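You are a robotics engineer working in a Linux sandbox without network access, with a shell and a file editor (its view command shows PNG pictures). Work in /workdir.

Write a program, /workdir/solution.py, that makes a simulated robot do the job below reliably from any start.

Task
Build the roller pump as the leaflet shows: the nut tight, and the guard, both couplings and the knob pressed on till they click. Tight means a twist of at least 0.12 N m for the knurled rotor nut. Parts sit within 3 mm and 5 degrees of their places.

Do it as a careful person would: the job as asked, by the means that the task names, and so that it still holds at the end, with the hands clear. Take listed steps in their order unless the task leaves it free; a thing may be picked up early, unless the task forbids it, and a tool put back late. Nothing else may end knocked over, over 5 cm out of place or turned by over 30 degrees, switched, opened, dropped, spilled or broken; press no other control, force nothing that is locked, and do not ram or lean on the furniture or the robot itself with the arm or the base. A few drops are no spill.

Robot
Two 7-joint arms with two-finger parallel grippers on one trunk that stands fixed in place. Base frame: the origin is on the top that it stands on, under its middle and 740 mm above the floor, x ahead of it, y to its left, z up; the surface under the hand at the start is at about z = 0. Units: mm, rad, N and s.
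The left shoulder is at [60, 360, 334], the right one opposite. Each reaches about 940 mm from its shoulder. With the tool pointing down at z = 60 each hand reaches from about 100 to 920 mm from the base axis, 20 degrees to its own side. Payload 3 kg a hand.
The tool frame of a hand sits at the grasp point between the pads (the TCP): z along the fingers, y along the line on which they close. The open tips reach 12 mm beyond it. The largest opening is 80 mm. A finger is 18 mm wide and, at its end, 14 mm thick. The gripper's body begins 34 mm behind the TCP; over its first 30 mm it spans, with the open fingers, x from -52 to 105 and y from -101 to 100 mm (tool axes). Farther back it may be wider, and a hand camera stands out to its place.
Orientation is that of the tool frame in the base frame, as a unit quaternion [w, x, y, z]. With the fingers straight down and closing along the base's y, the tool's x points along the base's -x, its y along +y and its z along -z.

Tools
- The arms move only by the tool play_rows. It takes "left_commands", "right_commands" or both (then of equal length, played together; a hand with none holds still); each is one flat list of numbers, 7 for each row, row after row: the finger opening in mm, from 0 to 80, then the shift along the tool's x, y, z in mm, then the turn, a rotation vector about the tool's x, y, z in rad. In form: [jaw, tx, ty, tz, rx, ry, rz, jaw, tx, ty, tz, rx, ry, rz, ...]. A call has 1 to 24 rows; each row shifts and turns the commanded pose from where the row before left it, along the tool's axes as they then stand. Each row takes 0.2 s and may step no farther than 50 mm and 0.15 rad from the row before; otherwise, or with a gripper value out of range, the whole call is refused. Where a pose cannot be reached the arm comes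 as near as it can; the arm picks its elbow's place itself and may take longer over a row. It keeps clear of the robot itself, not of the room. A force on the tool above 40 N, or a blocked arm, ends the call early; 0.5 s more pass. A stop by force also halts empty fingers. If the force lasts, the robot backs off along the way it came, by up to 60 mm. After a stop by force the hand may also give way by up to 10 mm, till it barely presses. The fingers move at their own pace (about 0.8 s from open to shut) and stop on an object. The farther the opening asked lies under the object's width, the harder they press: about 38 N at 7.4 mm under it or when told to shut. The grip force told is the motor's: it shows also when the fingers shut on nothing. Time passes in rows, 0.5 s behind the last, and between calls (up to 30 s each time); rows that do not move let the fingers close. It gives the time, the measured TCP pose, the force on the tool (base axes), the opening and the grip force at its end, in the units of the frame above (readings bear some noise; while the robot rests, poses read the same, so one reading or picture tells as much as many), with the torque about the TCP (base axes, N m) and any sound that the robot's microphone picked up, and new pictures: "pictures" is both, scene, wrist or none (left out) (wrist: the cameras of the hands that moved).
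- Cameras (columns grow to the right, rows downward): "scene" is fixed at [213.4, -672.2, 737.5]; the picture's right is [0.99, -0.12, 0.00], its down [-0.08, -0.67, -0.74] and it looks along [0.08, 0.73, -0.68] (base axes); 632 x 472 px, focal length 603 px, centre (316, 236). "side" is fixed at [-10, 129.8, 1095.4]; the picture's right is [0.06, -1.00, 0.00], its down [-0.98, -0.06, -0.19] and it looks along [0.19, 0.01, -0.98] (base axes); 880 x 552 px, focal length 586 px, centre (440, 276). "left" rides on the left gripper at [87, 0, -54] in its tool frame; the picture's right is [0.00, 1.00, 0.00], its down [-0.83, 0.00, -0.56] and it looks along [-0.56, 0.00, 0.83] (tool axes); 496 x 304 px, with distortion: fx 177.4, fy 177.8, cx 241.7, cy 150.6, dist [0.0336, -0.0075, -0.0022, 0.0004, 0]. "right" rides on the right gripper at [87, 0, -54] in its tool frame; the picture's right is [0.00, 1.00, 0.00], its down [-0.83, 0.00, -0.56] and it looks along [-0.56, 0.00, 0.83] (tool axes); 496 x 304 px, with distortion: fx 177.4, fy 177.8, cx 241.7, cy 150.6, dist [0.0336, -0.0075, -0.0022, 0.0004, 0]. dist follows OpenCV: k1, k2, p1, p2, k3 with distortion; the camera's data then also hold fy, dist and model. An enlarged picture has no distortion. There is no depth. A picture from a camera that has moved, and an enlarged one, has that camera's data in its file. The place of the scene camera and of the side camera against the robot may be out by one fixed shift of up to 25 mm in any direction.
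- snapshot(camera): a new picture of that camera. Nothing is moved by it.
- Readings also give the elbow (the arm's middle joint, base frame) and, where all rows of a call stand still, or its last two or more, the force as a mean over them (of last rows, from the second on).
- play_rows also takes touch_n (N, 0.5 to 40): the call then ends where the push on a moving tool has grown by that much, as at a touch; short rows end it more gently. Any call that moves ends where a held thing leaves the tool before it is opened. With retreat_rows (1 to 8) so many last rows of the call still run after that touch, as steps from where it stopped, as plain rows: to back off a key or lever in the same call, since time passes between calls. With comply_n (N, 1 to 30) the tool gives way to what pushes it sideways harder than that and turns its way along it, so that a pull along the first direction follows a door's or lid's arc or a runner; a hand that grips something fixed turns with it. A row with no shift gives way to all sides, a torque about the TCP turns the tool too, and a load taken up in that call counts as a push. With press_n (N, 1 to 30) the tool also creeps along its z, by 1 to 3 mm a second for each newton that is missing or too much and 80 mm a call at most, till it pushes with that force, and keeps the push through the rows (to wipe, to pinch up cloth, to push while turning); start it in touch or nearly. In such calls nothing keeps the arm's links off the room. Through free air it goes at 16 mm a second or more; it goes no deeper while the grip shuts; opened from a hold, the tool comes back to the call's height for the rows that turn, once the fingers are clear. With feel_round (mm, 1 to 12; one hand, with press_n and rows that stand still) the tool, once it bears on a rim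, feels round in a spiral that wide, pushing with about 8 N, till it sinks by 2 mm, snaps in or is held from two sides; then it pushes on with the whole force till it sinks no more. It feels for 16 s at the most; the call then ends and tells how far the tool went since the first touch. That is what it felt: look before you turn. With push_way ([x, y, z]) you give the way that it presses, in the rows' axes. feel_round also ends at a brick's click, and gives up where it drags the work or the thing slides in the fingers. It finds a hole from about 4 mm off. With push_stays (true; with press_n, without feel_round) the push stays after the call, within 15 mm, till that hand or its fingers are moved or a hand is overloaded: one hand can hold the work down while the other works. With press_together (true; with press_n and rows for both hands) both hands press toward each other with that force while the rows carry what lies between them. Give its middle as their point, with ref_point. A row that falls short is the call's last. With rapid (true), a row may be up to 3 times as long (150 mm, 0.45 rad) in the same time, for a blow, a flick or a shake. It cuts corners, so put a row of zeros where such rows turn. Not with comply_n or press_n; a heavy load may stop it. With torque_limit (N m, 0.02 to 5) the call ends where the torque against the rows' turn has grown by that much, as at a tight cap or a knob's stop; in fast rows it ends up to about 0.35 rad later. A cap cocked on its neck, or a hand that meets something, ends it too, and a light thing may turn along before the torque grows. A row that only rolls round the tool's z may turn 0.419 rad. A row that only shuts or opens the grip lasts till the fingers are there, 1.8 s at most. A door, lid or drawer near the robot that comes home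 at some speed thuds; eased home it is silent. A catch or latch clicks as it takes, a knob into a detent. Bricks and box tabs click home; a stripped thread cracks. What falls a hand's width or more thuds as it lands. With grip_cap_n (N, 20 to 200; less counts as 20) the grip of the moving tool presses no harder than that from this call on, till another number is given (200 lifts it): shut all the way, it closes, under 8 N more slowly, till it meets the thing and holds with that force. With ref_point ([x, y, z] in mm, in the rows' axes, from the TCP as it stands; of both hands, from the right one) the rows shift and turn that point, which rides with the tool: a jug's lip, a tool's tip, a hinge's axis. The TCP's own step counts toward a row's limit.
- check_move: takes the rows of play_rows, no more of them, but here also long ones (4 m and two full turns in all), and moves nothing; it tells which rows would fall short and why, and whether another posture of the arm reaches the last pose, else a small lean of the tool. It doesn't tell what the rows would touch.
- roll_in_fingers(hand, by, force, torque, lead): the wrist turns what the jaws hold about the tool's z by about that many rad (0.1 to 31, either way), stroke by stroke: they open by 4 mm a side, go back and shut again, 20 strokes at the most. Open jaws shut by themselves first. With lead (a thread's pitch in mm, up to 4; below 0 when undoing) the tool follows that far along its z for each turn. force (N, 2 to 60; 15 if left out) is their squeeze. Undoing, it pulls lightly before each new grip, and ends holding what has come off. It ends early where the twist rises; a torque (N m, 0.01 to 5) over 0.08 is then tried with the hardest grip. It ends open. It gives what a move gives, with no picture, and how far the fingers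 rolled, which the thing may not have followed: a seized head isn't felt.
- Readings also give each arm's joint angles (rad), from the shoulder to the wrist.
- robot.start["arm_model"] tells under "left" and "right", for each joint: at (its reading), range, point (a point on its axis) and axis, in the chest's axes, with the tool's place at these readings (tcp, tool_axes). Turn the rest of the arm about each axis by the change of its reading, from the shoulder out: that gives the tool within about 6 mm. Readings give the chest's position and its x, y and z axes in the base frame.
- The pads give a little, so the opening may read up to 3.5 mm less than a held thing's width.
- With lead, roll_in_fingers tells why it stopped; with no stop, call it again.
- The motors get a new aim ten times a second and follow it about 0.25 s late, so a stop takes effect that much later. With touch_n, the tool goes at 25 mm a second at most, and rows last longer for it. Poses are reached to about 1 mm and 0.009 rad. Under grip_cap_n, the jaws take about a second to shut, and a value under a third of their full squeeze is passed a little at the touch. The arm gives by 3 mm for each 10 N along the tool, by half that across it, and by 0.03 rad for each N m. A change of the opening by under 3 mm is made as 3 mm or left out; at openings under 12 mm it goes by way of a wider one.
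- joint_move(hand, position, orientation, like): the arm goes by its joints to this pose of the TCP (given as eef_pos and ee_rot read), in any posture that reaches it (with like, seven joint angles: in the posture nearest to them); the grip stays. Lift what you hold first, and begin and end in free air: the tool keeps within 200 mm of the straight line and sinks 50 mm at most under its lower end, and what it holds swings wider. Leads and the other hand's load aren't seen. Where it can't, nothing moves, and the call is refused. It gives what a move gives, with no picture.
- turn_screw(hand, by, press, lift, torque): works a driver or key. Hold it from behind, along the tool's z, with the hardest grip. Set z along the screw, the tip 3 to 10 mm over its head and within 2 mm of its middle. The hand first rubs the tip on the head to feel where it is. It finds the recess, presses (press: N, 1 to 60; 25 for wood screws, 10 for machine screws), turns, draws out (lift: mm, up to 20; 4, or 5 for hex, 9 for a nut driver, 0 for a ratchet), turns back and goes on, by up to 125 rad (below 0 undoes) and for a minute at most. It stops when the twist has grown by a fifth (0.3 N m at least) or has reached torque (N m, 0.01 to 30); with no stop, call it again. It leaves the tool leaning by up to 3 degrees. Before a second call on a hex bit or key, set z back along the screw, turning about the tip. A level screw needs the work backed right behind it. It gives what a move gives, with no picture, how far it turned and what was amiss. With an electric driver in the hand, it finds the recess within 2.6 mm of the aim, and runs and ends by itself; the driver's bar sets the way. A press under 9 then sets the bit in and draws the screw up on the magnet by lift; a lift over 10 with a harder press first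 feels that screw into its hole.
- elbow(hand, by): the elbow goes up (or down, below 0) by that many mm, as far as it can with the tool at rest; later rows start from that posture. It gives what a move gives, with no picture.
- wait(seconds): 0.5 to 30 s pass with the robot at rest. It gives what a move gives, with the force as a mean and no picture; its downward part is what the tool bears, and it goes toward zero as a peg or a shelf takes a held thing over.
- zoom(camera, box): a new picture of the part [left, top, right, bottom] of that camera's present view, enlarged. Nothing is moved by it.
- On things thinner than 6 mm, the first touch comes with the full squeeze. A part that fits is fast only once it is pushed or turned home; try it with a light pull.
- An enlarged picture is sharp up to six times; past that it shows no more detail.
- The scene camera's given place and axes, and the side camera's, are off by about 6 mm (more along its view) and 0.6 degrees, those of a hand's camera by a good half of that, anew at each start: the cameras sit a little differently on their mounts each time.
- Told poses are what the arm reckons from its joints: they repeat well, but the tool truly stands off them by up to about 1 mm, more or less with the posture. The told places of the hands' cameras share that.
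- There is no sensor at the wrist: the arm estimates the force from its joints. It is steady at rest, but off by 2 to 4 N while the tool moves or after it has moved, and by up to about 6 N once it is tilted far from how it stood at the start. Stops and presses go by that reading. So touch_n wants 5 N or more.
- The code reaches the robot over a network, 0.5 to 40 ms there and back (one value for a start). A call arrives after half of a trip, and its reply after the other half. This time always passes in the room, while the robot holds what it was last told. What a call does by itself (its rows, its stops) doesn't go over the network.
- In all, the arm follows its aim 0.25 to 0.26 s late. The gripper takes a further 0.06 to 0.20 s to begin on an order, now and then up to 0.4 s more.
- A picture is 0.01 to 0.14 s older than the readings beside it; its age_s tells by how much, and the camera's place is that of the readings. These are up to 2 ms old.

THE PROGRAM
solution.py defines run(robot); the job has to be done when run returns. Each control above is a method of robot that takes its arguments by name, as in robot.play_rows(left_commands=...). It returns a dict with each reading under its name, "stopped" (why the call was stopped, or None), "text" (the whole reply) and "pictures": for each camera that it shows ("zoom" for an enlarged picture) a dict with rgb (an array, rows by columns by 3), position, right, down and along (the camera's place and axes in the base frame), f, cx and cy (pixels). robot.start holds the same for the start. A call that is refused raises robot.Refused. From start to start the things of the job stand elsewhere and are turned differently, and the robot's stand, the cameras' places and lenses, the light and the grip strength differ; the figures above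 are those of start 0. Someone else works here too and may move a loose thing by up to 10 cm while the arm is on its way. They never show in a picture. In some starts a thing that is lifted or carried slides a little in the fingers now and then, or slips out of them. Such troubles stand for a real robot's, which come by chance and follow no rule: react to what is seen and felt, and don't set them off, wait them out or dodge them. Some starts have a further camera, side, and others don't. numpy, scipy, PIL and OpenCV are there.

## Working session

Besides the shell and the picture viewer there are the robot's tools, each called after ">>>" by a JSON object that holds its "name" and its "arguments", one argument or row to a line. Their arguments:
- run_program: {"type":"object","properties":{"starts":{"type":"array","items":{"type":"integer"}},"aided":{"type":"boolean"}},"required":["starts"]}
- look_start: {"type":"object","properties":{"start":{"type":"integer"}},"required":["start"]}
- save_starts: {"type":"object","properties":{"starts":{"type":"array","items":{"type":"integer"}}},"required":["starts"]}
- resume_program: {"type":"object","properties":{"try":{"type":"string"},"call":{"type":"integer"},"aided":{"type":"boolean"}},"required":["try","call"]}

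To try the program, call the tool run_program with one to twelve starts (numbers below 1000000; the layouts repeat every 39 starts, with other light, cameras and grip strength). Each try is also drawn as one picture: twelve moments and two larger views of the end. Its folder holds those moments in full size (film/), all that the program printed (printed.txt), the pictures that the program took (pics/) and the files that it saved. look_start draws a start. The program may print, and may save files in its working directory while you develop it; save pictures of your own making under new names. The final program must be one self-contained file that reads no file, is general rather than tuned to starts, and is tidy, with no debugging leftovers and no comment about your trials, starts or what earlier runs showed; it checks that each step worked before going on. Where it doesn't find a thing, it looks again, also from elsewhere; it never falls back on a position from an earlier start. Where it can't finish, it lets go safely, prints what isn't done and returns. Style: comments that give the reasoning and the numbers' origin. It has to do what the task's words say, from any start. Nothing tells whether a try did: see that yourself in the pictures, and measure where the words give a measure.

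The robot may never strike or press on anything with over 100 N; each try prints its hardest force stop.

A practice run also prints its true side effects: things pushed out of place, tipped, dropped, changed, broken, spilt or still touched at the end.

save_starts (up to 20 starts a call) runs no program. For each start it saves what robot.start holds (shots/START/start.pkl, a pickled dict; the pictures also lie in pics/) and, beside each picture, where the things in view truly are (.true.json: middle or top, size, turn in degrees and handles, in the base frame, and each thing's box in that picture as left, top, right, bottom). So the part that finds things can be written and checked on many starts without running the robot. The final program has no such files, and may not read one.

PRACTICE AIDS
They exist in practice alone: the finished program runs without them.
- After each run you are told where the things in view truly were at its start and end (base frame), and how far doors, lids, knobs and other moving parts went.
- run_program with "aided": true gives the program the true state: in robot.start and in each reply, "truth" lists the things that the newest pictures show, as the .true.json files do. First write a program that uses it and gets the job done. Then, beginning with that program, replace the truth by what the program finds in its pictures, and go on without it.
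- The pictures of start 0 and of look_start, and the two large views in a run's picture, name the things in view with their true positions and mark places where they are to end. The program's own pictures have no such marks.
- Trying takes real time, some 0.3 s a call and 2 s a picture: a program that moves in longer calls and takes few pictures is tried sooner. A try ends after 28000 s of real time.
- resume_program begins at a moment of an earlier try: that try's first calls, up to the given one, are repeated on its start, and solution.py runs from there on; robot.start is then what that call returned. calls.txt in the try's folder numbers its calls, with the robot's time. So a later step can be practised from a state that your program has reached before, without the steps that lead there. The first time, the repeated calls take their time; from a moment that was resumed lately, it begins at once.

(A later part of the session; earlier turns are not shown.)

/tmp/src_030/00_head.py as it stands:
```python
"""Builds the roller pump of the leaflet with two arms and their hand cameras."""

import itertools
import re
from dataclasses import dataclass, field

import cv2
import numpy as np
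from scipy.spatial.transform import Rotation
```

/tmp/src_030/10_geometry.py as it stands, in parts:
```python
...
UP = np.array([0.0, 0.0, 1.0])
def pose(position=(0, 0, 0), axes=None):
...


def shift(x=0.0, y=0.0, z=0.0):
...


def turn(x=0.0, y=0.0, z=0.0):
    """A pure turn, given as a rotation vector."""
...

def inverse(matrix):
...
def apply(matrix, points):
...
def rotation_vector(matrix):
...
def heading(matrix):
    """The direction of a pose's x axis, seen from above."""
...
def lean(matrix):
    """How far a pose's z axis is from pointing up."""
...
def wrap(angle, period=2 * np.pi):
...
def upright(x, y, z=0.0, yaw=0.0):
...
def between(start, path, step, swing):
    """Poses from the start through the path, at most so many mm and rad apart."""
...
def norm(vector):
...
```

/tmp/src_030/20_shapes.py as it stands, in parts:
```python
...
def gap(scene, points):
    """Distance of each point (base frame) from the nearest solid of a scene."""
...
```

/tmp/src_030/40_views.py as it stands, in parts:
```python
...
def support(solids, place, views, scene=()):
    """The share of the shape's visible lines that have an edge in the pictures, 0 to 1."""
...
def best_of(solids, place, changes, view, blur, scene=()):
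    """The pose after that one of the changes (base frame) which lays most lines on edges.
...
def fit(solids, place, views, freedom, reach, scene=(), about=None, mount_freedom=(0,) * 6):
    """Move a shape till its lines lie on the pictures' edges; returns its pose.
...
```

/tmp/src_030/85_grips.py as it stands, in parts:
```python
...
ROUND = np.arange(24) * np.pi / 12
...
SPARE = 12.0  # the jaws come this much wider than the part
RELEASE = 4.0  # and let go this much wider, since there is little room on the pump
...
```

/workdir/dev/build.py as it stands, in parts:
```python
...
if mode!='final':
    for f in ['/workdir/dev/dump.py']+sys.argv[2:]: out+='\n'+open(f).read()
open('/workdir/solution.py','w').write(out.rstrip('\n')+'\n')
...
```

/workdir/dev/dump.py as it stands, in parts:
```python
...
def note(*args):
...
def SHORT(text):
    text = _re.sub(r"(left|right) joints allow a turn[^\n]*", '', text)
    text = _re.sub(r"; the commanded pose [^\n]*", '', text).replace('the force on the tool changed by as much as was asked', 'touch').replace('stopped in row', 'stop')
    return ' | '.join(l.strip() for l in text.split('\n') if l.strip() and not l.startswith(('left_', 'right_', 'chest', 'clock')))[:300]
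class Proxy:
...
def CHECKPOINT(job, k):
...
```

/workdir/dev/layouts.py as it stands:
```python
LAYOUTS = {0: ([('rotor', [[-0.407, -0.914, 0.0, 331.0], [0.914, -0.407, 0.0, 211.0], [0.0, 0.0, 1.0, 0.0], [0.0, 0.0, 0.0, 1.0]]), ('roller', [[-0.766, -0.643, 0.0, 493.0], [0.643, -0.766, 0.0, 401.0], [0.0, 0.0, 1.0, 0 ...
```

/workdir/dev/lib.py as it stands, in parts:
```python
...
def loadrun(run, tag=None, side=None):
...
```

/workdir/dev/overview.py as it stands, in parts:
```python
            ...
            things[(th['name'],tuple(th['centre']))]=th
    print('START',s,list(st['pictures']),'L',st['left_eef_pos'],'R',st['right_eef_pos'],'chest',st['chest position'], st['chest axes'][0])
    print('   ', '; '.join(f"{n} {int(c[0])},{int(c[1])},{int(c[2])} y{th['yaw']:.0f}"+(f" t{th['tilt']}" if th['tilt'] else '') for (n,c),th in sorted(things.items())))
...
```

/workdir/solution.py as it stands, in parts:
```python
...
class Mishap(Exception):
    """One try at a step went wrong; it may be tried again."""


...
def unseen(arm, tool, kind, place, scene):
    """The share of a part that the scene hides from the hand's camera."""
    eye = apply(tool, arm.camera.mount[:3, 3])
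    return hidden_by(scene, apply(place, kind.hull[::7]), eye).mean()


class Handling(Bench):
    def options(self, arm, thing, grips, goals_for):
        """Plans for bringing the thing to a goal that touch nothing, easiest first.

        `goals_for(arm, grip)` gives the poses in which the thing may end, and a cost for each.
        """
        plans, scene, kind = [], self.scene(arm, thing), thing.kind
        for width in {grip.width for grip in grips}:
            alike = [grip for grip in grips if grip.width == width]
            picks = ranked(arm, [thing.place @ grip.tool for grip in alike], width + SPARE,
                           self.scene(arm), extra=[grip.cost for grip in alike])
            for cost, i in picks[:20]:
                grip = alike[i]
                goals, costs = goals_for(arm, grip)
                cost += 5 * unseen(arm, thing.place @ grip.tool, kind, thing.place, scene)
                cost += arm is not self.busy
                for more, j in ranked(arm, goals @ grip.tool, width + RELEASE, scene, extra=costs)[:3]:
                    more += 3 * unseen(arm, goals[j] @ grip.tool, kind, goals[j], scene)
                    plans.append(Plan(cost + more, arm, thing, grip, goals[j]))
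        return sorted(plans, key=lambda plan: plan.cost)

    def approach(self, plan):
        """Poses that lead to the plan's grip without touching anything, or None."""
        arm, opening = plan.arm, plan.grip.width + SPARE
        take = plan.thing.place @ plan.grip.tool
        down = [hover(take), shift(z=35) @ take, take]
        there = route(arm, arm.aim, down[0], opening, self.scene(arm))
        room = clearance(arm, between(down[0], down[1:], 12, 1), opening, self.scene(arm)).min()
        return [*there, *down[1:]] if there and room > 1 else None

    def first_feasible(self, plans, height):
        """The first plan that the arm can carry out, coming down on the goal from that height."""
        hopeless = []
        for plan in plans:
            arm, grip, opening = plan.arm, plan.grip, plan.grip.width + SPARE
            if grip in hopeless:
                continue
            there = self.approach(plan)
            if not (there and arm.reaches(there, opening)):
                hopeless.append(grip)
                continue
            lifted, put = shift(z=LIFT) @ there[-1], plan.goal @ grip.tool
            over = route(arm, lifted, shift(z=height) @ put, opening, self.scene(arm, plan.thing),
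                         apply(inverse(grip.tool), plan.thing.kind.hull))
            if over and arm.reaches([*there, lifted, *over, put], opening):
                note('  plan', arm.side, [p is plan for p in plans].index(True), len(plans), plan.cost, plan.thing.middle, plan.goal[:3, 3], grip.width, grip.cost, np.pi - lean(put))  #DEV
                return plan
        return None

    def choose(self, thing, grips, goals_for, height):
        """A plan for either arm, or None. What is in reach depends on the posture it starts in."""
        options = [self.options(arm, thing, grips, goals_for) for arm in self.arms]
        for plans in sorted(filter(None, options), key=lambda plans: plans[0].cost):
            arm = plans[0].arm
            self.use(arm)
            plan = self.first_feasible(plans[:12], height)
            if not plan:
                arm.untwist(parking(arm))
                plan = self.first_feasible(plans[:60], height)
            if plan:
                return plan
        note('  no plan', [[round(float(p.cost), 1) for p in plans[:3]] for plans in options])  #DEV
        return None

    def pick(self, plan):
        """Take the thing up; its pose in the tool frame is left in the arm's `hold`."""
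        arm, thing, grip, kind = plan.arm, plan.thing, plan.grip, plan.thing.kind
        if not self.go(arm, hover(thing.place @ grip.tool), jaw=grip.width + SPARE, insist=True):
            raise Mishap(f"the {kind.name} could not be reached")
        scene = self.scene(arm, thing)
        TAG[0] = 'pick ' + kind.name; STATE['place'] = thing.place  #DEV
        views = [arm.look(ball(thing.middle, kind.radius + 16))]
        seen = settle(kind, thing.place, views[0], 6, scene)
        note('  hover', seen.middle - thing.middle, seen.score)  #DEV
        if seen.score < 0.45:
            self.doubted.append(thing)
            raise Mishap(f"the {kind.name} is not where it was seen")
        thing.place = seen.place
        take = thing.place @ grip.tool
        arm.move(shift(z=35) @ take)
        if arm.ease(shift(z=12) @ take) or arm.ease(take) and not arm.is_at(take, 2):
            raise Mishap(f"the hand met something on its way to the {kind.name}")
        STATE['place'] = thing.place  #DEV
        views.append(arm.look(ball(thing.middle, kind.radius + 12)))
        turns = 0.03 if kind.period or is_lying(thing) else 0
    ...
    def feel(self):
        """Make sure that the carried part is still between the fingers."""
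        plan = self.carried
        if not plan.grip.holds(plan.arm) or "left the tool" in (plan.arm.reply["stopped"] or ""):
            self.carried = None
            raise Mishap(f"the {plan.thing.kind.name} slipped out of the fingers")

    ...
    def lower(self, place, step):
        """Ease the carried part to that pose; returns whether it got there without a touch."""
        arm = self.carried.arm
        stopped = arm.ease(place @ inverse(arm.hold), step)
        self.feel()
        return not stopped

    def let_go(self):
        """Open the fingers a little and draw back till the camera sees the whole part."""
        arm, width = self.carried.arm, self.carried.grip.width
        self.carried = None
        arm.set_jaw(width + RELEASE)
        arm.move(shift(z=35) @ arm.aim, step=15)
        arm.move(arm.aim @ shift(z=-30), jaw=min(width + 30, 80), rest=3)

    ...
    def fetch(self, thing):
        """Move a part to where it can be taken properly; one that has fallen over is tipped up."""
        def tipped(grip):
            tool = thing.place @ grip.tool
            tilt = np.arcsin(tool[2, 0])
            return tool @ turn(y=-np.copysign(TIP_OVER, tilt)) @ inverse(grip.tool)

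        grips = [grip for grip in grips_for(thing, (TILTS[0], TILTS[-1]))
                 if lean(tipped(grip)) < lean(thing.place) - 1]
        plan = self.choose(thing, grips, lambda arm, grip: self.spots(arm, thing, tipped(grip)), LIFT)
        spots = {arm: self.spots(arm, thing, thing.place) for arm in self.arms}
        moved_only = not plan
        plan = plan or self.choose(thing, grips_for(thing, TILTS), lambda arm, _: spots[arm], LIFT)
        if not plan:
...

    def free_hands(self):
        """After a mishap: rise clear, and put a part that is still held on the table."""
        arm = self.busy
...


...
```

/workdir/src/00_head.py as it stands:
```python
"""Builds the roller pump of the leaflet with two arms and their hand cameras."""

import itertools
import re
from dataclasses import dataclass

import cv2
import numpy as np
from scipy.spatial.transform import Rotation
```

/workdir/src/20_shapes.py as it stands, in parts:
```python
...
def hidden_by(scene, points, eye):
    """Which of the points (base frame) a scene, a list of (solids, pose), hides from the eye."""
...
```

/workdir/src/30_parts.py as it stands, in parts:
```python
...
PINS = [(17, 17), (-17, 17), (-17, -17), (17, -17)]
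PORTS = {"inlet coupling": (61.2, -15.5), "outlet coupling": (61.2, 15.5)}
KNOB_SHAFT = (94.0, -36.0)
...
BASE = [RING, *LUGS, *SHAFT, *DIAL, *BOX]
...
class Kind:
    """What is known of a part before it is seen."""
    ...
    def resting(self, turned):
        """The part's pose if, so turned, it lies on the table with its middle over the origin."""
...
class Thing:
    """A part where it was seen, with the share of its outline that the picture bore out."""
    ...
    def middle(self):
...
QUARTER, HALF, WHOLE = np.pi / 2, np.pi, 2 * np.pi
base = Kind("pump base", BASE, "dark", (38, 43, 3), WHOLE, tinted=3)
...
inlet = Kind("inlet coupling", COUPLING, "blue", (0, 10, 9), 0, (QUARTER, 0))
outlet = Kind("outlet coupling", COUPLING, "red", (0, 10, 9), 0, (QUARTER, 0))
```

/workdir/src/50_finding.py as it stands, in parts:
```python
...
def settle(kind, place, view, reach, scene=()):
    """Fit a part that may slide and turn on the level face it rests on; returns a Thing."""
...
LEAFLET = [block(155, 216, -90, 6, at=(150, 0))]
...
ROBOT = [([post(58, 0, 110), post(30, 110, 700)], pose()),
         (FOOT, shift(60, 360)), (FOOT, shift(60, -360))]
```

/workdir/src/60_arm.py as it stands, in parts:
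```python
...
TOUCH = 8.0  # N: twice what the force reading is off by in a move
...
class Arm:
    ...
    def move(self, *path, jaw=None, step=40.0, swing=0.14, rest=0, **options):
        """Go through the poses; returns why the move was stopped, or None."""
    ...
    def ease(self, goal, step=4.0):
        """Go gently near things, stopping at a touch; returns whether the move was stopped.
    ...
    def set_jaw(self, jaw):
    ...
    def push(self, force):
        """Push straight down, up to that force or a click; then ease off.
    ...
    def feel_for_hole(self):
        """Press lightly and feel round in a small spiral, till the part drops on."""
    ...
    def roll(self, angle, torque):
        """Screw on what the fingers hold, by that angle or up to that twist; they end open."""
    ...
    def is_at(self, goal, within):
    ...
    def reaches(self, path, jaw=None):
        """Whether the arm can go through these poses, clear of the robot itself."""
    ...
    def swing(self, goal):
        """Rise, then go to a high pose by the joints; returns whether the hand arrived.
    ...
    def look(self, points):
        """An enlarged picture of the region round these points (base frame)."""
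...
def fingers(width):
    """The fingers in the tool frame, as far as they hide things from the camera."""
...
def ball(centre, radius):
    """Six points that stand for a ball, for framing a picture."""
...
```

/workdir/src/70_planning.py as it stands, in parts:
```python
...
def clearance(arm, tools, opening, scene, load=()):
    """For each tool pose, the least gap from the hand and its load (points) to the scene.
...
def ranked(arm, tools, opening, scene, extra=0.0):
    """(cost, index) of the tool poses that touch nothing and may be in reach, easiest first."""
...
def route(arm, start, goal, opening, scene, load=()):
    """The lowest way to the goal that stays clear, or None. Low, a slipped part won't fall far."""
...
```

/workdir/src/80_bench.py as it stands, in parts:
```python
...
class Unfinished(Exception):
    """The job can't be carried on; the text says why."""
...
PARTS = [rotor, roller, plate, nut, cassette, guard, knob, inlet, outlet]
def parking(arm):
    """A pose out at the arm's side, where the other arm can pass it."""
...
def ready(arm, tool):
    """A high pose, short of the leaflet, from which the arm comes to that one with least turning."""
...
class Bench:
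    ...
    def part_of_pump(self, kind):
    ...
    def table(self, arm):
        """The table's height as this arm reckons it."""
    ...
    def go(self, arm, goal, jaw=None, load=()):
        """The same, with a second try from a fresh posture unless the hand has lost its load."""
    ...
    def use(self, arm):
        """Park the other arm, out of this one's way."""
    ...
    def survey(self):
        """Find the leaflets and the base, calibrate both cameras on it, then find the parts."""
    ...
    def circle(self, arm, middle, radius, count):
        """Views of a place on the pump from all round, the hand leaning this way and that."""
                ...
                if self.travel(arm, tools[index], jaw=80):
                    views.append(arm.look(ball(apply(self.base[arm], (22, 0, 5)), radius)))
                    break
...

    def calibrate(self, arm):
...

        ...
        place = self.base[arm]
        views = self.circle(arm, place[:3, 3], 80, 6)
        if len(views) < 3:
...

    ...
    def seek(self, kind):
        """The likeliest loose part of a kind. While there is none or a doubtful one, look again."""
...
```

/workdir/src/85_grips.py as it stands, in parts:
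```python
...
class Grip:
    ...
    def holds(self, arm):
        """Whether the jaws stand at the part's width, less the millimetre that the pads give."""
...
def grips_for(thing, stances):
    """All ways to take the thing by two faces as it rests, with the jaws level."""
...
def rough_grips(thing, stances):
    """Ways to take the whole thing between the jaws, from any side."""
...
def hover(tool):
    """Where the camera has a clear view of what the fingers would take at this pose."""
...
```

```bash
cd /workdir && cat > src/87_handling.py <<'E'


# ---------------------------------------------------------------------------------------------
# Taking things up and putting them down
# ---------------------------------------------------------------------------------------------

class Mishap(Exception):
    """One try at a step went wrong; it may be tried again."""


LIFT = 60.0  # a carried part's foot passes over the tallest loose part, the 49 mm cassette
TIP_OVER = 1.28  # from the first leaning stance to the last; from there a part falls on by itself


@dataclass
class Plan:
    cost: float
    arm: Arm
    thing: Thing
    grip: Grip
    goal: np.ndarray  # the part's pose where it is let go


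def unseen(arm, tool, kind, place, scene):
    """The share of a part that the scene hides from the hand's camera."""
    eye = apply(tool, arm.camera.mount[:3, 3])
    return hidden_by(scene, apply(place, kind.hull[::7]), eye).mean()


class Handling(Bench):
    carried = None  # the plan for the part that is in the fingers

    def options(self, arm, thing, grips, goals_for):
        """Plans for bringing the thing to a goal that touch nothing, easiest first.

        `goals_for(arm, grip)` gives the poses in which the thing may end, and a cost for each.
        """
        plans, scene, kind = [], self.scene(arm, thing), thing.kind
        for cost, i in ranked(arm, [thing.place @ grip.tool for grip in grips],
                              [grip.width + SPARE for grip in grips], self.scene(arm),
                              [grip.cost for grip in grips]):
            grip = grips[i]
            goals, costs = goals_for(arm, grip)
            cost += 5 * unseen(arm, thing.place @ grip.tool, kind, thing.place, scene)
            cost += arm is not self.busy
            for more, j in ranked(arm, goals @ grip.tool, grip.width + RELEASE, scene, costs)[:3]:
                more += 3 * unseen(arm, goals[j] @ grip.tool, kind, goals[j], scene)
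                plans.append(Plan(cost + more, arm, thing, grip, goals[j]))
        return sorted(plans, key=lambda plan: plan.cost)

    def approach(self, plan):
        """Poses that lead to the plan's grip without touching anything, or None."""
        arm, opening = plan.arm, plan.grip.width + SPARE
        take = plan.thing.place @ plan.grip.tool
        down = [hover(take), shift(z=35) @ take, take]
        there = route(arm, arm.aim, down[0], opening, self.scene(arm))
        room = clearance(arm, between(down[0], down[1:], 12, 1), opening, self.scene(arm)).min()
        return [*there, *down[1:]] if there and room > 1 else None

    def first_feasible(self, plans, height):
        """The first plan that the arm can carry out, coming down on the goal from that height."""
        hopeless = []
        for plan in plans:
            arm, grip, opening = plan.arm, plan.grip, plan.grip.width + SPARE
            if grip in hopeless:
                continue
            there = self.approach(plan)
            if not (there and arm.reaches(there, opening)):
                hopeless.append(grip)
                continue
            lifted, put = shift(z=LIFT) @ there[-1], plan.goal @ grip.tool
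            over = route(arm, lifted, shift(z=height) @ put, opening, self.scene(arm, plan.thing),
                         apply(inverse(grip.tool), plan.thing.kind.hull))
            if over and arm.reaches([*there, lifted, *over, put], opening):
                note('  plan', arm.side, [p is plan for p in plans].index(True), len(plans), plan.cost, plan.thing.middle, plan.goal[:3, 3], grip.width, grip.cost, np.pi - lean(put))  #DEV
                return plan
        return None

    def choose(self, thing, grips, goals_for, height):
        """A plan for either arm, or None. What is in reach depends on the posture it starts in."""
        options = [self.options(arm, thing, grips, goals_for) for arm in self.arms if grips]
        for plans in sorted(filter(None, options), key=lambda plans: plans[0].cost):
            arm = plans[0].arm
            self.use(arm)
            arm.swing(ready(arm, thing.place @ plans[0].grip.tool))
            plan = self.first_feasible(plans, height)
            if plan:
                return plan
        note('  no plan', [[round(float(p.cost), 1) for p in plans[:3]] for plans in options])  #DEV
        return None

    def doubt(self, thing, reason):
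        """The mishap to raise where a thing wasn't as it had been seen; it is looked for again."""
        self.doubted.append(thing)
        return Mishap(f"the {thing.kind.name} {reason}")

    def confirm(self, arm, thing):
        """Look closely at a thing and correct its pose; returns the view."""
        kind, scene = thing.kind, self.scene(arm, thing)
        TAG[0] = 'pick ' + kind.name; STATE['place'] = thing.place  #DEV
        view = arm.look(ball(thing.middle, kind.radius + 16))
        seen = settle(kind, thing.place, view, 6, scene)
        note('  hover', seen.middle - thing.middle, seen.score)  #DEV
        if HALF in kind.leans:  # from far above, both ways up look much the same
            flipped = settle(kind, thing.place @ shift(z=kind.height) @ turn(y=HALF), view, 6, scene)
            note('  flipped', flipped.score)  #DEV
            if flipped.score > max(seen.score + 0.1, 0.45):
                thing.place = flipped.place
                raise Mishap(f"the {kind.name} is the other way up")
        if seen.score < 0.45:
            raise self.doubt(thing, "is not where it was seen")
        thing.place = seen.place
        return view

    def pick(self, plan):
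        """Take the thing up; its pose in the tool frame is left in the arm's `hold`."""
        arm, thing, grip, kind = plan.arm, plan.thing, plan.grip, plan.thing.kind
        if not self.go(arm, hover(thing.place @ grip.tool), jaw=grip.width + SPARE):
            raise self.doubt(thing, "could not be reached")
        views, scene = [self.confirm(arm, thing)], self.scene(arm, thing)
        take = thing.place @ grip.tool
        arm.move(shift(z=35) @ take)
        if arm.ease(shift(z=12) @ take) or arm.ease(take) and not arm.is_at(take, 2):
            raise self.doubt(thing, "or something near it was in the hand's way")
        STATE['place'] = thing.place  #DEV
        views.append(arm.look(ball(thing.middle, kind.radius + 12)))
        turns = 0.03 if kind.period or thing.lying else 0
        place = fit(kind.solids, thing.place, views, (1, 1, 1, 0, 0, turns), 1.5, scene,
                    about=shift(*thing.middle))
        note('  down', place[:3, 3] - thing.place[:3, 3], [round(support(kind.solids, place, [v], scene), 2) for v in views], (inverse(take) @ arm.tool)[:3, 3])  #DEV
        arm.set_jaw(0)
        note('  gripped', arm.width, arm.joints)  #DEV
        if not grip.holds(arm):
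            arm.set_jaw(grip.width + SPARE)
            raise self.doubt(thing, "was not between the fingers")
        # The pads bring the part to their middle, and its faces in line with theirs.
        askew = inverse(arm.tool) @ place @ grip.tool
        arm.hold = (shift(askew[0, 3], 0, askew[2, 3]) @ turn(y=rotation_vector(askew)[1])
                    @ inverse(grip.tool))
        self.loose.remove(thing)
        self.carried = plan
        arm.move(shift(z=LIFT) @ arm.aim, step=20)
        self.feel()

    def feel(self):
        """Make sure that the carried part is still between the fingers."""
        plan = self.carried
        if not plan.grip.holds(plan.arm) or plan.arm.lost_load:
            self.carried, self.loose = None, []  # it may have knocked other things about
            raise Mishap(f"the {plan.thing.kind.name} slipped out of the fingers")

    def carry(self, place):
        """Bring the carried part to that pose, through free air; returns whether it got there."""
        arm, kind = self.carried.arm, self.carried.thing.kind
        arrived = self.go(arm, place @ inverse(arm.hold), load=apply(arm.hold, kind.hull))
        self.feel()
        return arrived

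    def lower(self, place, step):
        """Ease the carried part to that pose; returns whether it got there without a touch."""
        arm = self.carried.arm
        stopped = arm.ease(place @ inverse(arm.hold), step)
        self.feel()
        return not stopped

    def let_go(self):
        """Open the fingers a little and draw back till the camera sees the whole part."""
        arm = self.busy
        if self.carried:
            arm.set_jaw(max(self.carried.grip.width + RELEASE, arm.width))
        self.carried = None
        arm.move(shift(z=35) @ arm.aim, step=15)
        arm.move(arm.aim @ shift(z=-30), jaw=max(arm.jaw + 26, 45), rest=3)

    def spots(self, arm, thing, turned):
        """Poses for a thing, turned like that, on bare table in easy reach; and their costs."""
        points = self.floor.reshape(-1, 3)
        room = np.minimum(self.bare.ravel(), gap(self.scene(arm, thing), points + 4 * UP))
        room -= thing.kind.radius
        # The hand is 200 mm wide and, at a low grip, lower than the pump.
        from_pump = gap([(BASE, self.base[arm])], points + 4 * UP)
        reach, way = norm(points[:, :2] - arm.shoulder[:2]), norm(points - thing.middle)
        costs = (np.maximum(60 - room, 0) / 10 + np.maximum(130 - from_pump, 0) / 20
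                 + np.maximum(np.abs(reach - 450) - 100, 0) / 30 + way / 300)
        costs[(room < 15) | (way < 40)] = np.inf
        best = np.argsort(costs)[:12:3]
        rest = shift(z=self.table(arm)) @ thing.kind.resting(pose(axes=turned[:3, :3]))
        return (np.array([upright(*points[i], yaw) @ rest for i in best for yaw in ROUND[::2]]),
                np.repeat(costs[best], 12))

    def put_down(self, goals):
        """Set the carried part down at the first of the poses that is in reach, else where it is."""
        arm, kind = self.carried.arm, self.carried.thing.kind
        any(self.carry(shift(z=LIFT) @ goal) for goal in goals)
        place = arm.aim @ arm.hold
        place = shift(z=self.table(arm) + SKIN - apply(place, kind.hull)[:, 2].min()) @ place
        if self.lower(shift(z=12) @ place, 4):
            self.lower(shift(z=-1) @ place, 1.5)
        self.let_go()
        self.loose = []  # it may topple or roll, so it has to be looked for

    def fetch(self, thing):
        """Move a part to where it can be taken properly; one that has fallen over is tipped up."""
        def tipped(grip):
            tool = thing.place @ grip.tool
            return tool @ turn(y=-np.copysign(TIP_OVER, tool[2, 0])) @ inverse(grip.tool)

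        grips = [grip for grip in grips_for(thing, (LEANING[0], LEANING[-1]))
                 if lean(tipped(grip)) < lean(thing.place) - 1]
        plan = self.choose(thing, grips, lambda arm, grip: self.spots(arm, thing, tipped(grip)), LIFT)
        if not plan:
            spots = {arm: self.spots(arm, thing, thing.place) for arm in self.arms}
            grips = grips_for(thing, LEANING + REACHING)
            if thing.kind.period or lean(thing.place) > 0.1:
                grips += rough_grips(thing, LEANING + REACHING)
            plan = self.choose(thing, grips, lambda arm, _: spots[arm], LIFT)
        if not plan:
            raise self.doubt(thing, "is where no hand can get at it")
        self.pick(plan)
        self.put_down([plan.goal, thing.place])

    def free_hands(self):
        """After a mishap: rise clear, and put a part that is still held on the table."""
        arm = self.busy
        arm.move(shift(z=LIFT) @ arm.aim, step=10)
        if self.carried:
            self.feel()
            thing, grip = self.carried.thing, self.carried.grip
            goals, costs = self.spots(arm, thing, thing.place)
            best = ranked(arm, goals @ grip.tool, grip.width + RELEASE, self.scene(arm), costs)
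            self.put_down([*(goals[i] for _, i in best[:3]), thing.place])
E
cat > src/90_fitting.py <<'E'


# ---------------------------------------------------------------------------------------------
# Setting a part on the pump
# ---------------------------------------------------------------------------------------------

@dataclass(eq=False)
class Step:
    kind: Kind
    host: Kind  # the part that it goes on
    seat: tuple  # where it ends, in the host's frame
    gates: tuple  # heights over the seat at which it has to be in line with a pin or a rim
    clicks: bool = False


# In the leaflet's order.
STEPS = [Step(rotor, base, (0, 0, 1.5), (46.7, 23.5)),
         *(Step(roller, rotor, (*pin, 8), (24.7,)) for pin in PINS),
         Step(plate, rotor, (0, 0, 26.6), (20.1, 6.1)),
         Step(nut, plate, (0, 0, 8), (12.1,)),
         Step(cassette, base, (0, 0, 0), (50, 6)),
         Step(guard, cassette, (0, 0, 34.5), (5,), True),
         Step(knob, base, (*KNOB_SHAFT, 2), (11.5,), True),
         Step(outlet, cassette, (*PORTS[outlet.name], 40.4), (8.4,), True),
         Step(inlet, cassette, (*PORTS[inlet.name], 40.4), (8.4,), True)]
OVER_GATE = 18.0  # a carry ends this far up, in case the part has slid down in the fingers
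FIRM = 31.0  # N: a push fit takes up to 30, and the next millimetre still stays under the stop at 40
TWIST = 0.2  # N m for the nut: the 0.12 asked for, and a margin for the wrist's estimate


def refit(solids, place, view, freedom, jumps, scene, about=None):
    """Fit a shape that is most likely where it was, but may have made one of the jumps."""
    near = fit(solids, place, [view], freedom, 1.5, scene, about)
    far = best_of(solids, place, jumps, view, 0.5, scene)
    far = fit(solids, far, [view], freedom, 1.5, scene, about)
    scores = [support(solids, each, [view], scene) for each in (near, far)]
    return (far, scores[1]) if scores[1] > scores[0] + 0.1 else (near, scores[0])


class Fitting:
    """The carried part on its way from over the pump to its seat."""

    def __init__(self, job, step):
        self.job, self.step, self.kind = job, step, step.kind
        self.plan, self.arm = job.carried, job.carried.arm
        self.host = job.part_of_pump(step.host)
        self.host_place = job.base[self.arm] @ self.host.place
        self.seat = inverse(self.host_place) @ self.plan.goal
        self.tight = self.arm.clicked = False

    def over(self, height):
        return shift(z=height) @ self.host_place @ self.seat

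    @property
    def height(self):
        """How far the part is over its seat, if it hasn't moved in the fingers."""
        return (inverse(self.over(0)) @ self.arm.tool @ self.arm.hold)[2, 3]

    @property
    def fast(self):
        return self.arm.clicked if self.step.clicks else self.tight or self.kind is not nut

    def measure(self):
        """See in one picture how the part sits in the fingers and how its host stands."""
        arm, kind, host = self.arm, self.kind, self.host.kind
        TAG[0] = 'gate ' + kind.name; STATE['place'] = self.host_place; STATE['hold'] = arm.hold  #DEV
        view = arm.look(np.vstack([apply(arm.tool @ arm.hold, 1.15 * kind.hull),
                                   ball(self.over(0)[:3, 3], 30)]))
        others = self.job.scene(arm, self.host)
        # One picture tells distance poorly, so the part is taken to slide only by its weight:
        # downwards, and round the line between the pads.
        pads = view.tool @ shift(z=3)
        jumps = [shift(z=-drop) @ pads @ turn(y=swing) @ inverse(pads)
                 for drop in np.arange(-2, 12, 0.5) for swing in np.arange(-0.3, 0.31, 0.02)]
        held, score = refit(kind.solids, view.tool @ arm.hold, view, (0.4, 0.3, 0.4, 0.005, 0.01, 0.005),
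                            jumps, [*others, (host.solids, self.host_place)], pads)
        others.append((kind.solids, held))
        # The rotor has some play on its shaft, and the plate turns with it.
        play = 0.1 if host in (rotor, plate) else 0.005
        jumps = [self.host_place @ turn(z=yaw) @ inverse(self.host_place)
                 for yaw in np.linspace(-2 * play, 2 * play, 21)]
        seen, host_score = refit(host.solids, self.host_place, view, (0.7, 0.7, 0.3, 0, 0, play / 2), jumps, others)
        note('  measure', round(self.height, 1), 'held', (inverse(view.tool) @ held)[:3, 3] - arm.hold[:3, 3], np.degrees(rotation_vector(inverse(view.tool) @ held @ inverse(arm.hold)))[1], score, 'host', seen[:3, 3] - self.host_place[:3, 3], np.degrees(heading(inverse(self.host_place) @ seen)), host_score)  #DEV
        if score < 0.3:
            raise Mishap(f"the {kind.name} sits badly in the fingers")
        arm.hold, self.host_place = inverse(view.tool) @ held, seen

    def pass_gate(self, gate):
        """Bring the part's hole over the pin, or its rim over the other, and a little way down."""
        for _ in range(3):
            self.job.lower(self.over(gate + 6), 4)
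            self.measure()
            self.job.lower(self.over(gate + 2.5), 2)
            self.job.lower(self.over(max(gate - 5, 0)), 1.5)
            note('  passed', gate, (inverse(self.over(0)) @ self.arm.tool @ self.arm.hold)[:3, 3], self.arm.force)  #DEV
            if self.step.clicks:  # a push fit rubs from the start, so only force shows that it's on
                self.arm.push(FIRM)
            elif self.height > gate - 2:
                self.arm.feel_for_hole()
            if self.arm.clicked or self.height < gate - 2:
                return
        raise Mishap(f"the {self.kind.name} did not go on")

    def insert(self):
        self.measure()
        for gate in self.step.gates:
            self.pass_gate(gate)
        if self.kind is plate:
            # The rotor's play is nearly the 5 degrees allowed, so the plate turns it to the middle.
            askew = wrap(heading(inverse(self.job.base[self.arm]) @ self.host_place), QUARTER)
            self.host_place = self.host_place @ turn(z=-askew)
        if not self.arm.clicked:
            self.fasten()

    def fasten(self):
        """Push the part home. The nut is run down its thread till the wrist feels it tight."""
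        arm = self.arm
        self.job.lower(self.over(0), 2)
        arm.push(FIRM if self.step.clicks else TOUCH)
        note('  pressed', (inverse(self.over(0)) @ arm.tool @ arm.hold)[:3, 3], arm.force)  #DEV
        for _ in range(6 if self.kind is nut else 0):  # its 6 turns take three of these calls
            arm.roll(25, TWIST)
            note('  rolled', (inverse(self.over(0)) @ arm.tool @ arm.hold)[:3, 3], arm.width, arm.reply[arm.side + '_moment'])  #DEV
            self.tight = "torque asked" in (arm.reply["stopped"] or "")
            if self.tight:
                break

    def inspect(self):
        """See how far over its seat the part is, if need be from other sides too."""
        def seen_in(view):
            return refit(kind.solids, self.over(0), view, freedom, jumps, self.job.scene(arm))

        arm, kind = self.arm, self.kind
        freedom = 0.3, 0.3, 2, 0, 0, 0.05 if kind.period else 0
        jumps = [shift(z=z) for z in np.arange(-3, self.step.gates[0], 0.5)]
        TAG[0] = 'check ' + kind.name; STATE['place'] = self.over(0)  #DEV
        place, score = seen_in(arm.look(ball(self.over(kind.height / 2)[:3, 3], kind.radius + 20)))
        note('  check', (inverse(self.over(0)) @ place)[:3, 3], score, self.fast)  #DEV
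        if score < 0.45:
            views = self.job.circle(arm, self.over(0)[:3, 3], kind.radius + 20, 3)
            place, score = max(map(seen_in, views), key=lambda seen: seen[1], default=(None, 0))
            note('  check again', score)  #DEV
        if score < 0.45:
            self.job.loose = []
            raise Mishap(f"the {kind.name} is not on its seat")
        return (inverse(self.over(0)) @ place)[2, 3]

    def regrip(self, height):
        """Take hold again of a part that is on its pin, at that height, but isn't home."""
        arm, grip = self.arm, self.plan.grip
        take = self.over(height) @ grip.tool
        if (not self.job.go(arm, shift(z=35) @ take, jaw=grip.width + RELEASE + 2)
                or arm.ease(take) and not arm.is_at(take, 2)):
            self.job.loose = []
            raise Mishap(f"the {self.kind.name} could not be taken hold of again")
        arm.set_jaw(0)
        arm.hold, self.job.carried = inverse(grip.tool), self.plan

    def run(self):
        job, kind = self.job, self.kind
        if not job.carry(self.over(self.step.gates[0] + OVER_GATE)):
            raise Mishap(f"the {kind.name} could not be carried to its place")
        try:
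            self.insert()
        except Mishap:
            if job.carried:  # else it has slipped, and may well have fallen on to its pin
                raise
        for tries_left in (2, 1, 0):
            job.let_go()
            height = self.inspect()
            if height < 2.5 and self.fast:
                break
            if not tries_left:
                job.loose = []
                raise Mishap(f"the {kind.name} would not go home")
            print(f"The {kind.name} is not home yet.")
            self.regrip(height)
            self.fasten()
        if self.host.kind is rotor:
            self.host.place = inverse(job.base[self.arm]) @ self.host_place
        job.built.append(Thing(kind, self.host.place @ self.seat))
E
cat > src/95_job.py <<'E'


# ---------------------------------------------------------------------------------------------
# The job
# ---------------------------------------------------------------------------------------------

class Job(Handling):
    def seats(self, arm, grip, step):
        """The poses in which the step's part may end, and a cost for a hand that leans there."""
        seat = self.base[arm] @ self.part_of_pump(step.host).place @ shift(*step.seat)
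        yaws = np.arange(0, WHOLE - 0.01, step.kind.period) if step.kind.period else ROUND
        return (np.array([seat @ turn(z=yaw) for yaw in yaws]),
                2 * (HALF - lean(seat @ grip.tool)) ** 2)

    def direct_plan(self, thing, step):
        """A plan that brings the part straight to its seat, or None.

        The hand stays upright, but for a lying coupling: that it stands up on the way.
        """
        if thing.lying and thing.kind in (inlet, outlet):
            grips = grips_for(thing, LEANING)
        elif lean(thing.place) < 0.05:
            grips = grips_for(thing, UPRIGHT)
        else:
            return None
        return self.choose(thing, grips, lambda arm, grip: self.seats(arm, grip, step),
                           step.gates[0] + OVER_GATE)

    def carry_out(self, step):
        for _ in range(12):
            try:
                note(step.kind.name)  #DEV
                thing = self.seek(step.kind)
                plan = self.direct_plan(thing, step)
                if plan:
                    self.pick(plan)
                    Fitting(self, step).run()
                    return
                self.fetch(thing)
            except (Mishap, self.robot.Refused) as mishap:
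                print(f"Trying again: {mishap}.")
                note('  MISHAP', mishap)  #DEV
                with contextlib.suppress(Mishap):  # a part that slips now has left the hand too
                    self.free_hands()
        raise Unfinished(f"the {step.kind.name} could not be fitted")


def run(robot):
    robot = Proxy(robot)  #DEV
    job = Job(robot)
    try:
        job.survey()
        for step in STEPS:
            CHECKPOINT(job, STEPS.index(step))  #DEV
            job.carry_out(step)
    except Unfinished as reason:
        left = ", ".join(step.kind.name for step in STEPS[len(job.built) - 1:])
        print(f"Stopped, since {reason}. Not fitted: {left}.")
    job.use(None)
E
python3 - <<'E'
def sub(path, old, new):
    t = open(path).read(); assert t.count(old) == 1, (path, old[:60], t.count(old)); open(path, 'w').write(t.replace(old, new))
sub('/workdir/src/00_head.py','import itertools','import contextlib\nimport itertools')
B='/workdir/src/80_bench.py'
sub(B,"views.append(arm.look(ball(apply(self.base[arm], (22, 0, 5)), radius)))","views.append(arm.look(ball(middle, radius)))")
sub(B,"views = self.circle(arm, place[:3, 3], 80, 6)","views = self.circle(arm, apply(place, (15, 0, 0)), 85, 6)")
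sub('/workdir/dev/dump.py',"""    text = _re.sub(r"; the commanded""","""    text = _re.sub(r"stops so far[^\\n]*", '', text)\n    text = _re.sub(r"; the commanded""")
E
python3 dev/build.py dev; python3 - <<'E'
exec(open('/workdir/dev/lib.py').read())
import glob
for run in ('030_start40','030_start50','024_start18','024_start37','025_start18'):
    if not os.path.isdir('/workdir/runs/'+run): continue
    for kind in (rotor,nut,knob):
        vs=loadrun(run,'pick '+kind.name)[::2]
        for v in vs:
            if 'place' not in v.d: continue
            p=v.d['place']; a=settle(kind,p,v,6); b=settle(kind,p@shift(z=kind.height)@turn(y=HALF),v,6)
            print(run,kind.name,round(a.score,2),round(b.score,2))
E
```

```text
030_start40 rotor 0.75 0.24
030_start40 nut 0.76 0.41
030_start40 knob 0.85 0.47
030_start50 rotor 0.83 0.24
030_start50 rotor 0.8 0.25
030_start50 nut 0.8 0.37
030_start50 knob 0.87 0.62
030_start50 knob 0.88 0.62
024_start18 rotor 0.77 0.25
024_start18 nut 0.71 0.35
024_start37 rotor 0.8 0.24
025_start18 knob 0.8 0.49
```

```bash
cd /workdir
cat > dev/x_plans.py <<'E'
def plan_layouts(job, which):
    for arm in job.arms: arm.swing(parking(arm))
    kinds = {k.name: k for k in PARTS}; global note
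    real, last = note, []
    note = lambda *a: (last.append(a), real(*a) if 'refused' in a[0] else 0)
    P = job.floor.reshape(-1, 3)
    job.bare = np.minimum(gap(ROBOT, P + 4 * UP), 300).reshape(job.floor.shape[:2])
    class Done(Exception): pass
    for s in which:
        things, leaflets, (x, y) = LAYOUTS[s]
        job.loose = [Thing(kinds[n], np.array(p)) for n, p in things]; job.fixed = [(LEAFLET, np.array(p)) for p in leaflets]
        job.base = {a: upright(x, y, 46, -np.pi / 2) for a in job.arms}; job.built = [Thing(base, pose())]; line = []
        for step in STEPS:
            cands = [t for t in job.loose if t.kind is step.kind]
            if cands:
                thing = cands[0]; t0 = time.time(); where = f'{step.kind.name[:3]}({thing.middle[0]:.0f},{thing.middle[1]:.0f})'
                if not job.direct_plan(thing, step):
                    def pick(plan): raise Done(plan)
                    job.pick = pick
                    try: job.fetch(thing)
                    except Done as d:
                        p = d.args[0]; tilt = np.arcsin((thing.place @ p.grip.tool)[2, 0])
                        line.append(f'{where} {p.arm.side[0]} w{p.grip.width:.0f}{"R" * p.grip.rough} t{tilt:.2f} g{p.grip.cost:.1f} k{last[-1][2]}' + ' TIP' * bool(abs(lean(p.goal) - lean(thing.place)) > 0.5))
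                    except Mishap: line.append(f'{where} FAIL {last[-1][1]}')
                job.loose.remove(thing)
            job.built.append(Thing(step.kind, job.part_of_pump(step.host).place @ shift(*step.seat)))
        real(s, '; '.join(line))
def run(robot):
    job = Job(Proxy(robot))
    k = [425, 644, 616, 621].index(int(robot.start['left_eef_pos'][0]))
    plan_layouts(job, STATE.get('which', range(39))[k::STATE.get('ways', 4)])
E
python3 dev/build.py dev dev/layouts.py dev/x_plans.py; cat dev/mk_layouts.py
```

```text
exec(open('/workdir/dev/offline.py').read())
L={}
for s in range(39):
    st=pickle.load(open(f'/workdir/shots/{s}/start.pkl','rb')); th=true_things(s); lf=true_leaflets(s)
    sc=[(t.kind.solids,t.place) for t in th]; pts=grid((-68,-56),(112,56),12,5).reshape(-1,3); best=(-9,None)
    P=grid((180,-330),(340,250),4,46).reshape(-1,3); merit=np.zeros(len(P))
    ang=np.linspace(0,2*np.pi,24,endpoint=False); ring=lambda r,z: np.column_stack([r*np.cos(ang),r*np.sin(ang),np.full(24,z)])
    for name in ('scene','side'):
        if name not in st['pictures']: continue
        pic=st['pictures'][name]; c=Cam(); c.mount=pose(); v=View(pic,pose(pic['position'],picture_axes(pic)),c)
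        f=lambda r,z: v.sample(v.lab[...,0],v.project(P[:,None]+ring(r,z)))
        m=np.median(np.minimum(f(32,0),f(50,0))-f(40,3),1); k=m.argmax()
        if m[k]>best[0]: best=(m[k],P[k],name)
    g=gap(sc,apply(upright(*best[1][:2],0,-np.pi/2),pts)).min()
    L[s]=([(t.kind.name,t.place.round(3).tolist()) for t in th],[p.round(3).tolist() for _,p in lf],best[1][:2].tolist())
    print(s,best[1][:2].astype(int),round(best[0]),best[2][:2],round(g),end=' | ')
open('/workdir/dev/layouts.py','w').write('LAYOUTS = '+repr(L)+'\n')
```

>>> {"name": "run_program", "arguments": {
  "starts": [0,1,2,3]
}}

```text
start 0: the program ran to its end; ended at 886 s after 2030 calls; force stops 0; side effects: none; picture: runs/032_start0/film.png
truly, at the start (base frame, mm): pump rotor middle [331.0, 211.0, 16.0], turned 114.0 degrees; nylon roller middle [493.0, 401.0, 9.0], turned 140.0 degrees; nylon roller middle [240.0, 258.0, 9.0], turned 47.0 degrees; nylon roller middle [91.0, 52.0, 9.0], turned -134.0 degrees; nylon roller middle [289.0, 275.0, 9.0], turned 88.0 degrees; rotor plate middle [193.0, 341.0, 4.0], turned -87.0 degrees; hose cassette middle [357.0, 73.0, 25.0], turned -58.0 degrees; knurled rotor nut middle [438.0, 219.0, 7.0], turned -84.0 degrees; rotor guard middle [249.0, -219.0, 12.0], turned 166.0 degrees; inlet coupling middle [140.0, 176.0, 9.0], turned 157.0 degrees; outlet coupling middle [304.0, -74.0, 9.0], turned -158.0 degrees; speed knob middle [382.0, -204.0, 9.0], turned 48.0 degrees; pump leaflet middle [573.0, 34.0, 133.0], turned -89.0 degrees; thumb nut middle [310.0, 555.0, 9.0], turned 90.0 degrees; reading knob middle [385.0, 640.0, 9.0], turned 90.0 degrees; thumb nut middle [310.0, 620.0, 9.0], turned 90.0 degrees
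truly, at the end (base frame, mm): pump rotor middle [331.0, 211.0, 16.0], turned 114.0 degrees; nylon roller middle [493.0, 401.0, 9.0], turned 140.0 degrees; nylon roller middle [240.0, 258.0, 9.0], turned 47.0 degrees; nylon roller middle [91.0, 52.0, 9.0], turned -134.0 degrees; nylon roller middle [289.0, 275.0, 9.0], turned 88.0 degrees; rotor plate middle [193.0, 341.0, 4.0], turned -87.0 degrees; hose cassette middle [357.0, 73.0, 25.0], turned -58.0 degrees; knurled rotor nut middle [438.0, 219.0, 7.0], turned -84.0 degrees; rotor guard middle [249.0, -219.0, 12.0], turned 166.0 degrees; inlet coupling middle [140.0, 176.0, 9.0], turned 157.0 degrees; outlet coupling middle [304.0, -74.0, 9.0], turned -158.0 degrees; speed knob middle [382.0, -204.0, 9.0], turned 48.0 degrees; main board middle [225.0, 675.0, 25.0], turned -90.0 degrees; meter chassis middle [225.0, 850.0, 32.0], turned -90.0 degrees; meter cover middle [355.0, 850.0, 23.0], turned -90.0 degrees; battery pack middle [320.0, 690.0, 11.0], turned -85.0 degrees

start 1: the program ran to its end; ended at 829 s after 1152 calls; force stops 0; side effects: none; picture: runs/032_start1/film.png
truly, at the start (base frame, mm): pump rotor middle [177.0, -92.0, 16.0], turned -102.0 degrees; nylon roller middle [335.0, 69.0, 9.0], turned 58.0 degrees; nylon roller middle [300.0, 221.0, 9.0], turned 98.0 degrees; nylon roller middle [350.0, 135.0, 9.0], turned 163.0 degrees; nylon roller middle [457.0, -5.0, 9.0], turned -2.0 degrees; rotor plate middle [202.0, 64.0, 4.0], turned 80.0 degrees; hose cassette middle [432.0, -198.0, 25.0], turned -21.0 degrees; knurled rotor nut middle [205.0, 5.0, 7.0], turned -106.0 degrees; rotor guard middle [336.0, -361.0, 12.0], turned -89.0 degrees; inlet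 coupling middle [385.0, -18.0, 9.0], turned 164.0 degrees; outlet coupling middle [323.0, -473.0, 9.0], turned 107.0 degrees; speed knob middle [247.0, -335.0, 9.0], turned -31.0 degrees; pump leaflet middle [619.0, -150.0, 133.0], turned -90.0 degrees
truly, at the end (base frame, mm): pump rotor middle [177.0, -92.0, 16.0], turned -102.0 degrees; nylon roller middle [335.0, 69.0, 9.0], turned 58.0 degrees; nylon roller middle [300.0, 221.0, 9.0], turned 98.0 degrees; nylon roller middle [350.0, 135.0, 9.0], turned 163.0 degrees; nylon roller middle [457.0, -5.0, 9.0], turned -2.0 degrees; rotor plate middle [202.0, 64.0, 4.0], turned 80.0 degrees; hose cassette middle [432.0, -198.0, 25.0], turned -21.0 degrees; knurled rotor nut middle [205.0, 5.0, 7.0], turned -106.0 degrees; rotor guard middle [336.0, -361.0, 12.0], turned -89.0 degrees; inlet coupling middle [385.0, -18.0, 9.0], turned 164.0 degrees; outlet coupling middle [323.0, -473.0, 9.0], turned 107.0 degrees; speed knob middle [247.0, -335.0, 9.0], turned -31.0 degrees; measuring vial middle [275.0, 905.0, 31.0], turned -90.0 degrees; optics block middle [286.0, 820.0, 10.0], turned -90.0 degrees; meter chassis middle [275.0, 650.0, 32.0], turned -90.0 degrees

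start 2: the program ran to its end; ended at 688 s after 901 calls; force stops 0; side effects: none; picture: runs/032_start2/film.png
truly, at the start (base frame, mm): pump rotor middle [492.0, 146.0, 16.0], turned 94.0 degrees; nylon roller middle [446.0, 66.0, 9.0], turned 122.0 degrees; nylon roller middle [354.0, 48.0, 9.0], turned -59.0 degrees; nylon roller middle [242.0, 61.0, 9.0], turned 34.0 degrees; nylon roller middle [398.0, 265.0, 9.0], turned -4.0 degrees; rotor plate middle [180.0, -54.0, 4.0], turned -65.0 degrees; hose cassette middle [392.0, -76.0, 25.0], turned 46.0 degrees; knurled rotor nut middle [54.0, -105.0, 7.0], turned -86.0 degrees; rotor guard middle [359.0, -339.0, 12.0], turned 1.0 degrees; inlet coupling middle [202.0, -272.0, 9.0], turned 154.0 degrees; outlet coupling middle [503.0, -507.0, 9.0], turned 100.0 degrees; speed knob middle [327.0, -468.0, 9.0], turned 173.0 degrees; pump leaflet middle [617.0, -179.0, 133.0], turned -88.0 degrees
truly, at the end (base frame, mm): pump rotor middle [492.0, 146.0, 16.0], turned 94.0 degrees; nylon roller middle [446.0, 66.0, 9.0], turned 122.0 degrees; nylon roller middle [354.0, 48.0, 9.0], turned -59.0 degrees; nylon roller middle [242.0, 61.0, 9.0], turned 34.0 degrees; nylon roller middle [398.0, 265.0, 9.0], turned -4.0 degrees; rotor plate middle [180.0, -54.0, 4.0], turned -65.0 degrees; hose cassette middle [392.0, -76.0, 25.0], turned 46.0 degrees; knurled rotor nut middle [54.0, -105.0, 7.0], turned -86.0 degrees; rotor guard middle [359.0, -339.0, 12.0], turned 1.0 degrees; inlet coupling middle [202.0, -272.0, 9.0], turned 154.0 degrees; outlet coupling middle [503.0, -507.0, 9.0], turned 100.0 degrees; speed knob middle [327.0, -468.0, 9.0], turned 173.0 degrees; measuring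 vial middle [275.0, 905.0, 31.0], turned -90.0 degrees; optics block middle [286.0, 820.0, 10.0], turned -90.0 degrees; pump leaflet middle [617.0, -179.0, 133.0], turned -88.0 degrees; meter chassis middle [275.0, 650.0, 32.0], turned -90.0 degrees

start 3: the program ran to its end; ended at 743 s after 807 calls; force stops 0; side effects: none; picture: runs/032_start3/film.png
truly, at the start (base frame, mm): pump rotor middle [114.0, 7.0, 16.0], turned -57.0 degrees; nylon roller middle [199.0, 129.0, 9.0], turned -77.0 degrees; nylon roller middle [418.0, 81.0, 9.0], turned 41.0 degrees; nylon roller middle [146.0, 72.0, 9.0], turned 41.0 degrees; nylon roller middle [387.0, 19.0, 9.0], turned 157.0 degrees; rotor plate middle [200.0, 285.0, 4.0], turned -45.0 degrees; hose cassette middle [412.0, -108.0, 25.0], turned -29.0 degrees; knurled rotor nut middle [145.0, -79.0, 7.0], turned 1.0 degrees; rotor guard middle [247.0, -422.0, 12.0], turned 139.0 degrees; inlet coupling middle [343.0, 15.0, 9.0], turned -108.0 degrees; outlet coupling middle [258.0, -233.0, 9.0], turned -54.0 degrees; speed knob middle [533.0, -247.0, 9.0], turned -160.0 degrees; pump leaflet middle [615.0, 29.0, 133.0], turned -88.0 degrees
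truly, at the end (base frame, mm): pump rotor middle [114.0, 7.0, 16.0], turned -57.0 degrees; nylon roller middle [199.0, 129.0, 9.0], turned -77.0 degrees; nylon roller middle [418.0, 81.0, 9.0], turned 41.0 degrees; nylon roller middle [146.0, 72.0, 9.0], turned 41.0 degrees; nylon roller middle [387.0, 19.0, 9.0], turned 157.0 degrees; rotor plate middle [200.0, 285.0, 4.0], turned -45.0 degrees; hose cassette middle [412.0, -108.0, 25.0], turned -29.0 degrees; knurled rotor nut middle [145.0, -79.0, 7.0], turned 1.0 degrees; rotor guard middle [247.0, -422.0, 12.0], turned 139.0 degrees; inlet coupling middle [343.0, 15.0, 9.0], turned -108.0 degrees; outlet coupling middle [258.0, -233.0, 9.0], turned -54.0 degrees; speed knob middle [533.0, -247.0, 9.0], turned -160.0 degrees; pond sample flask middle [190.0, -805.0, 9.0], turned -86.0 degrees; filtered sample flask middle [290.0, -805.0, 9.0], turned -95.0 degrees
```

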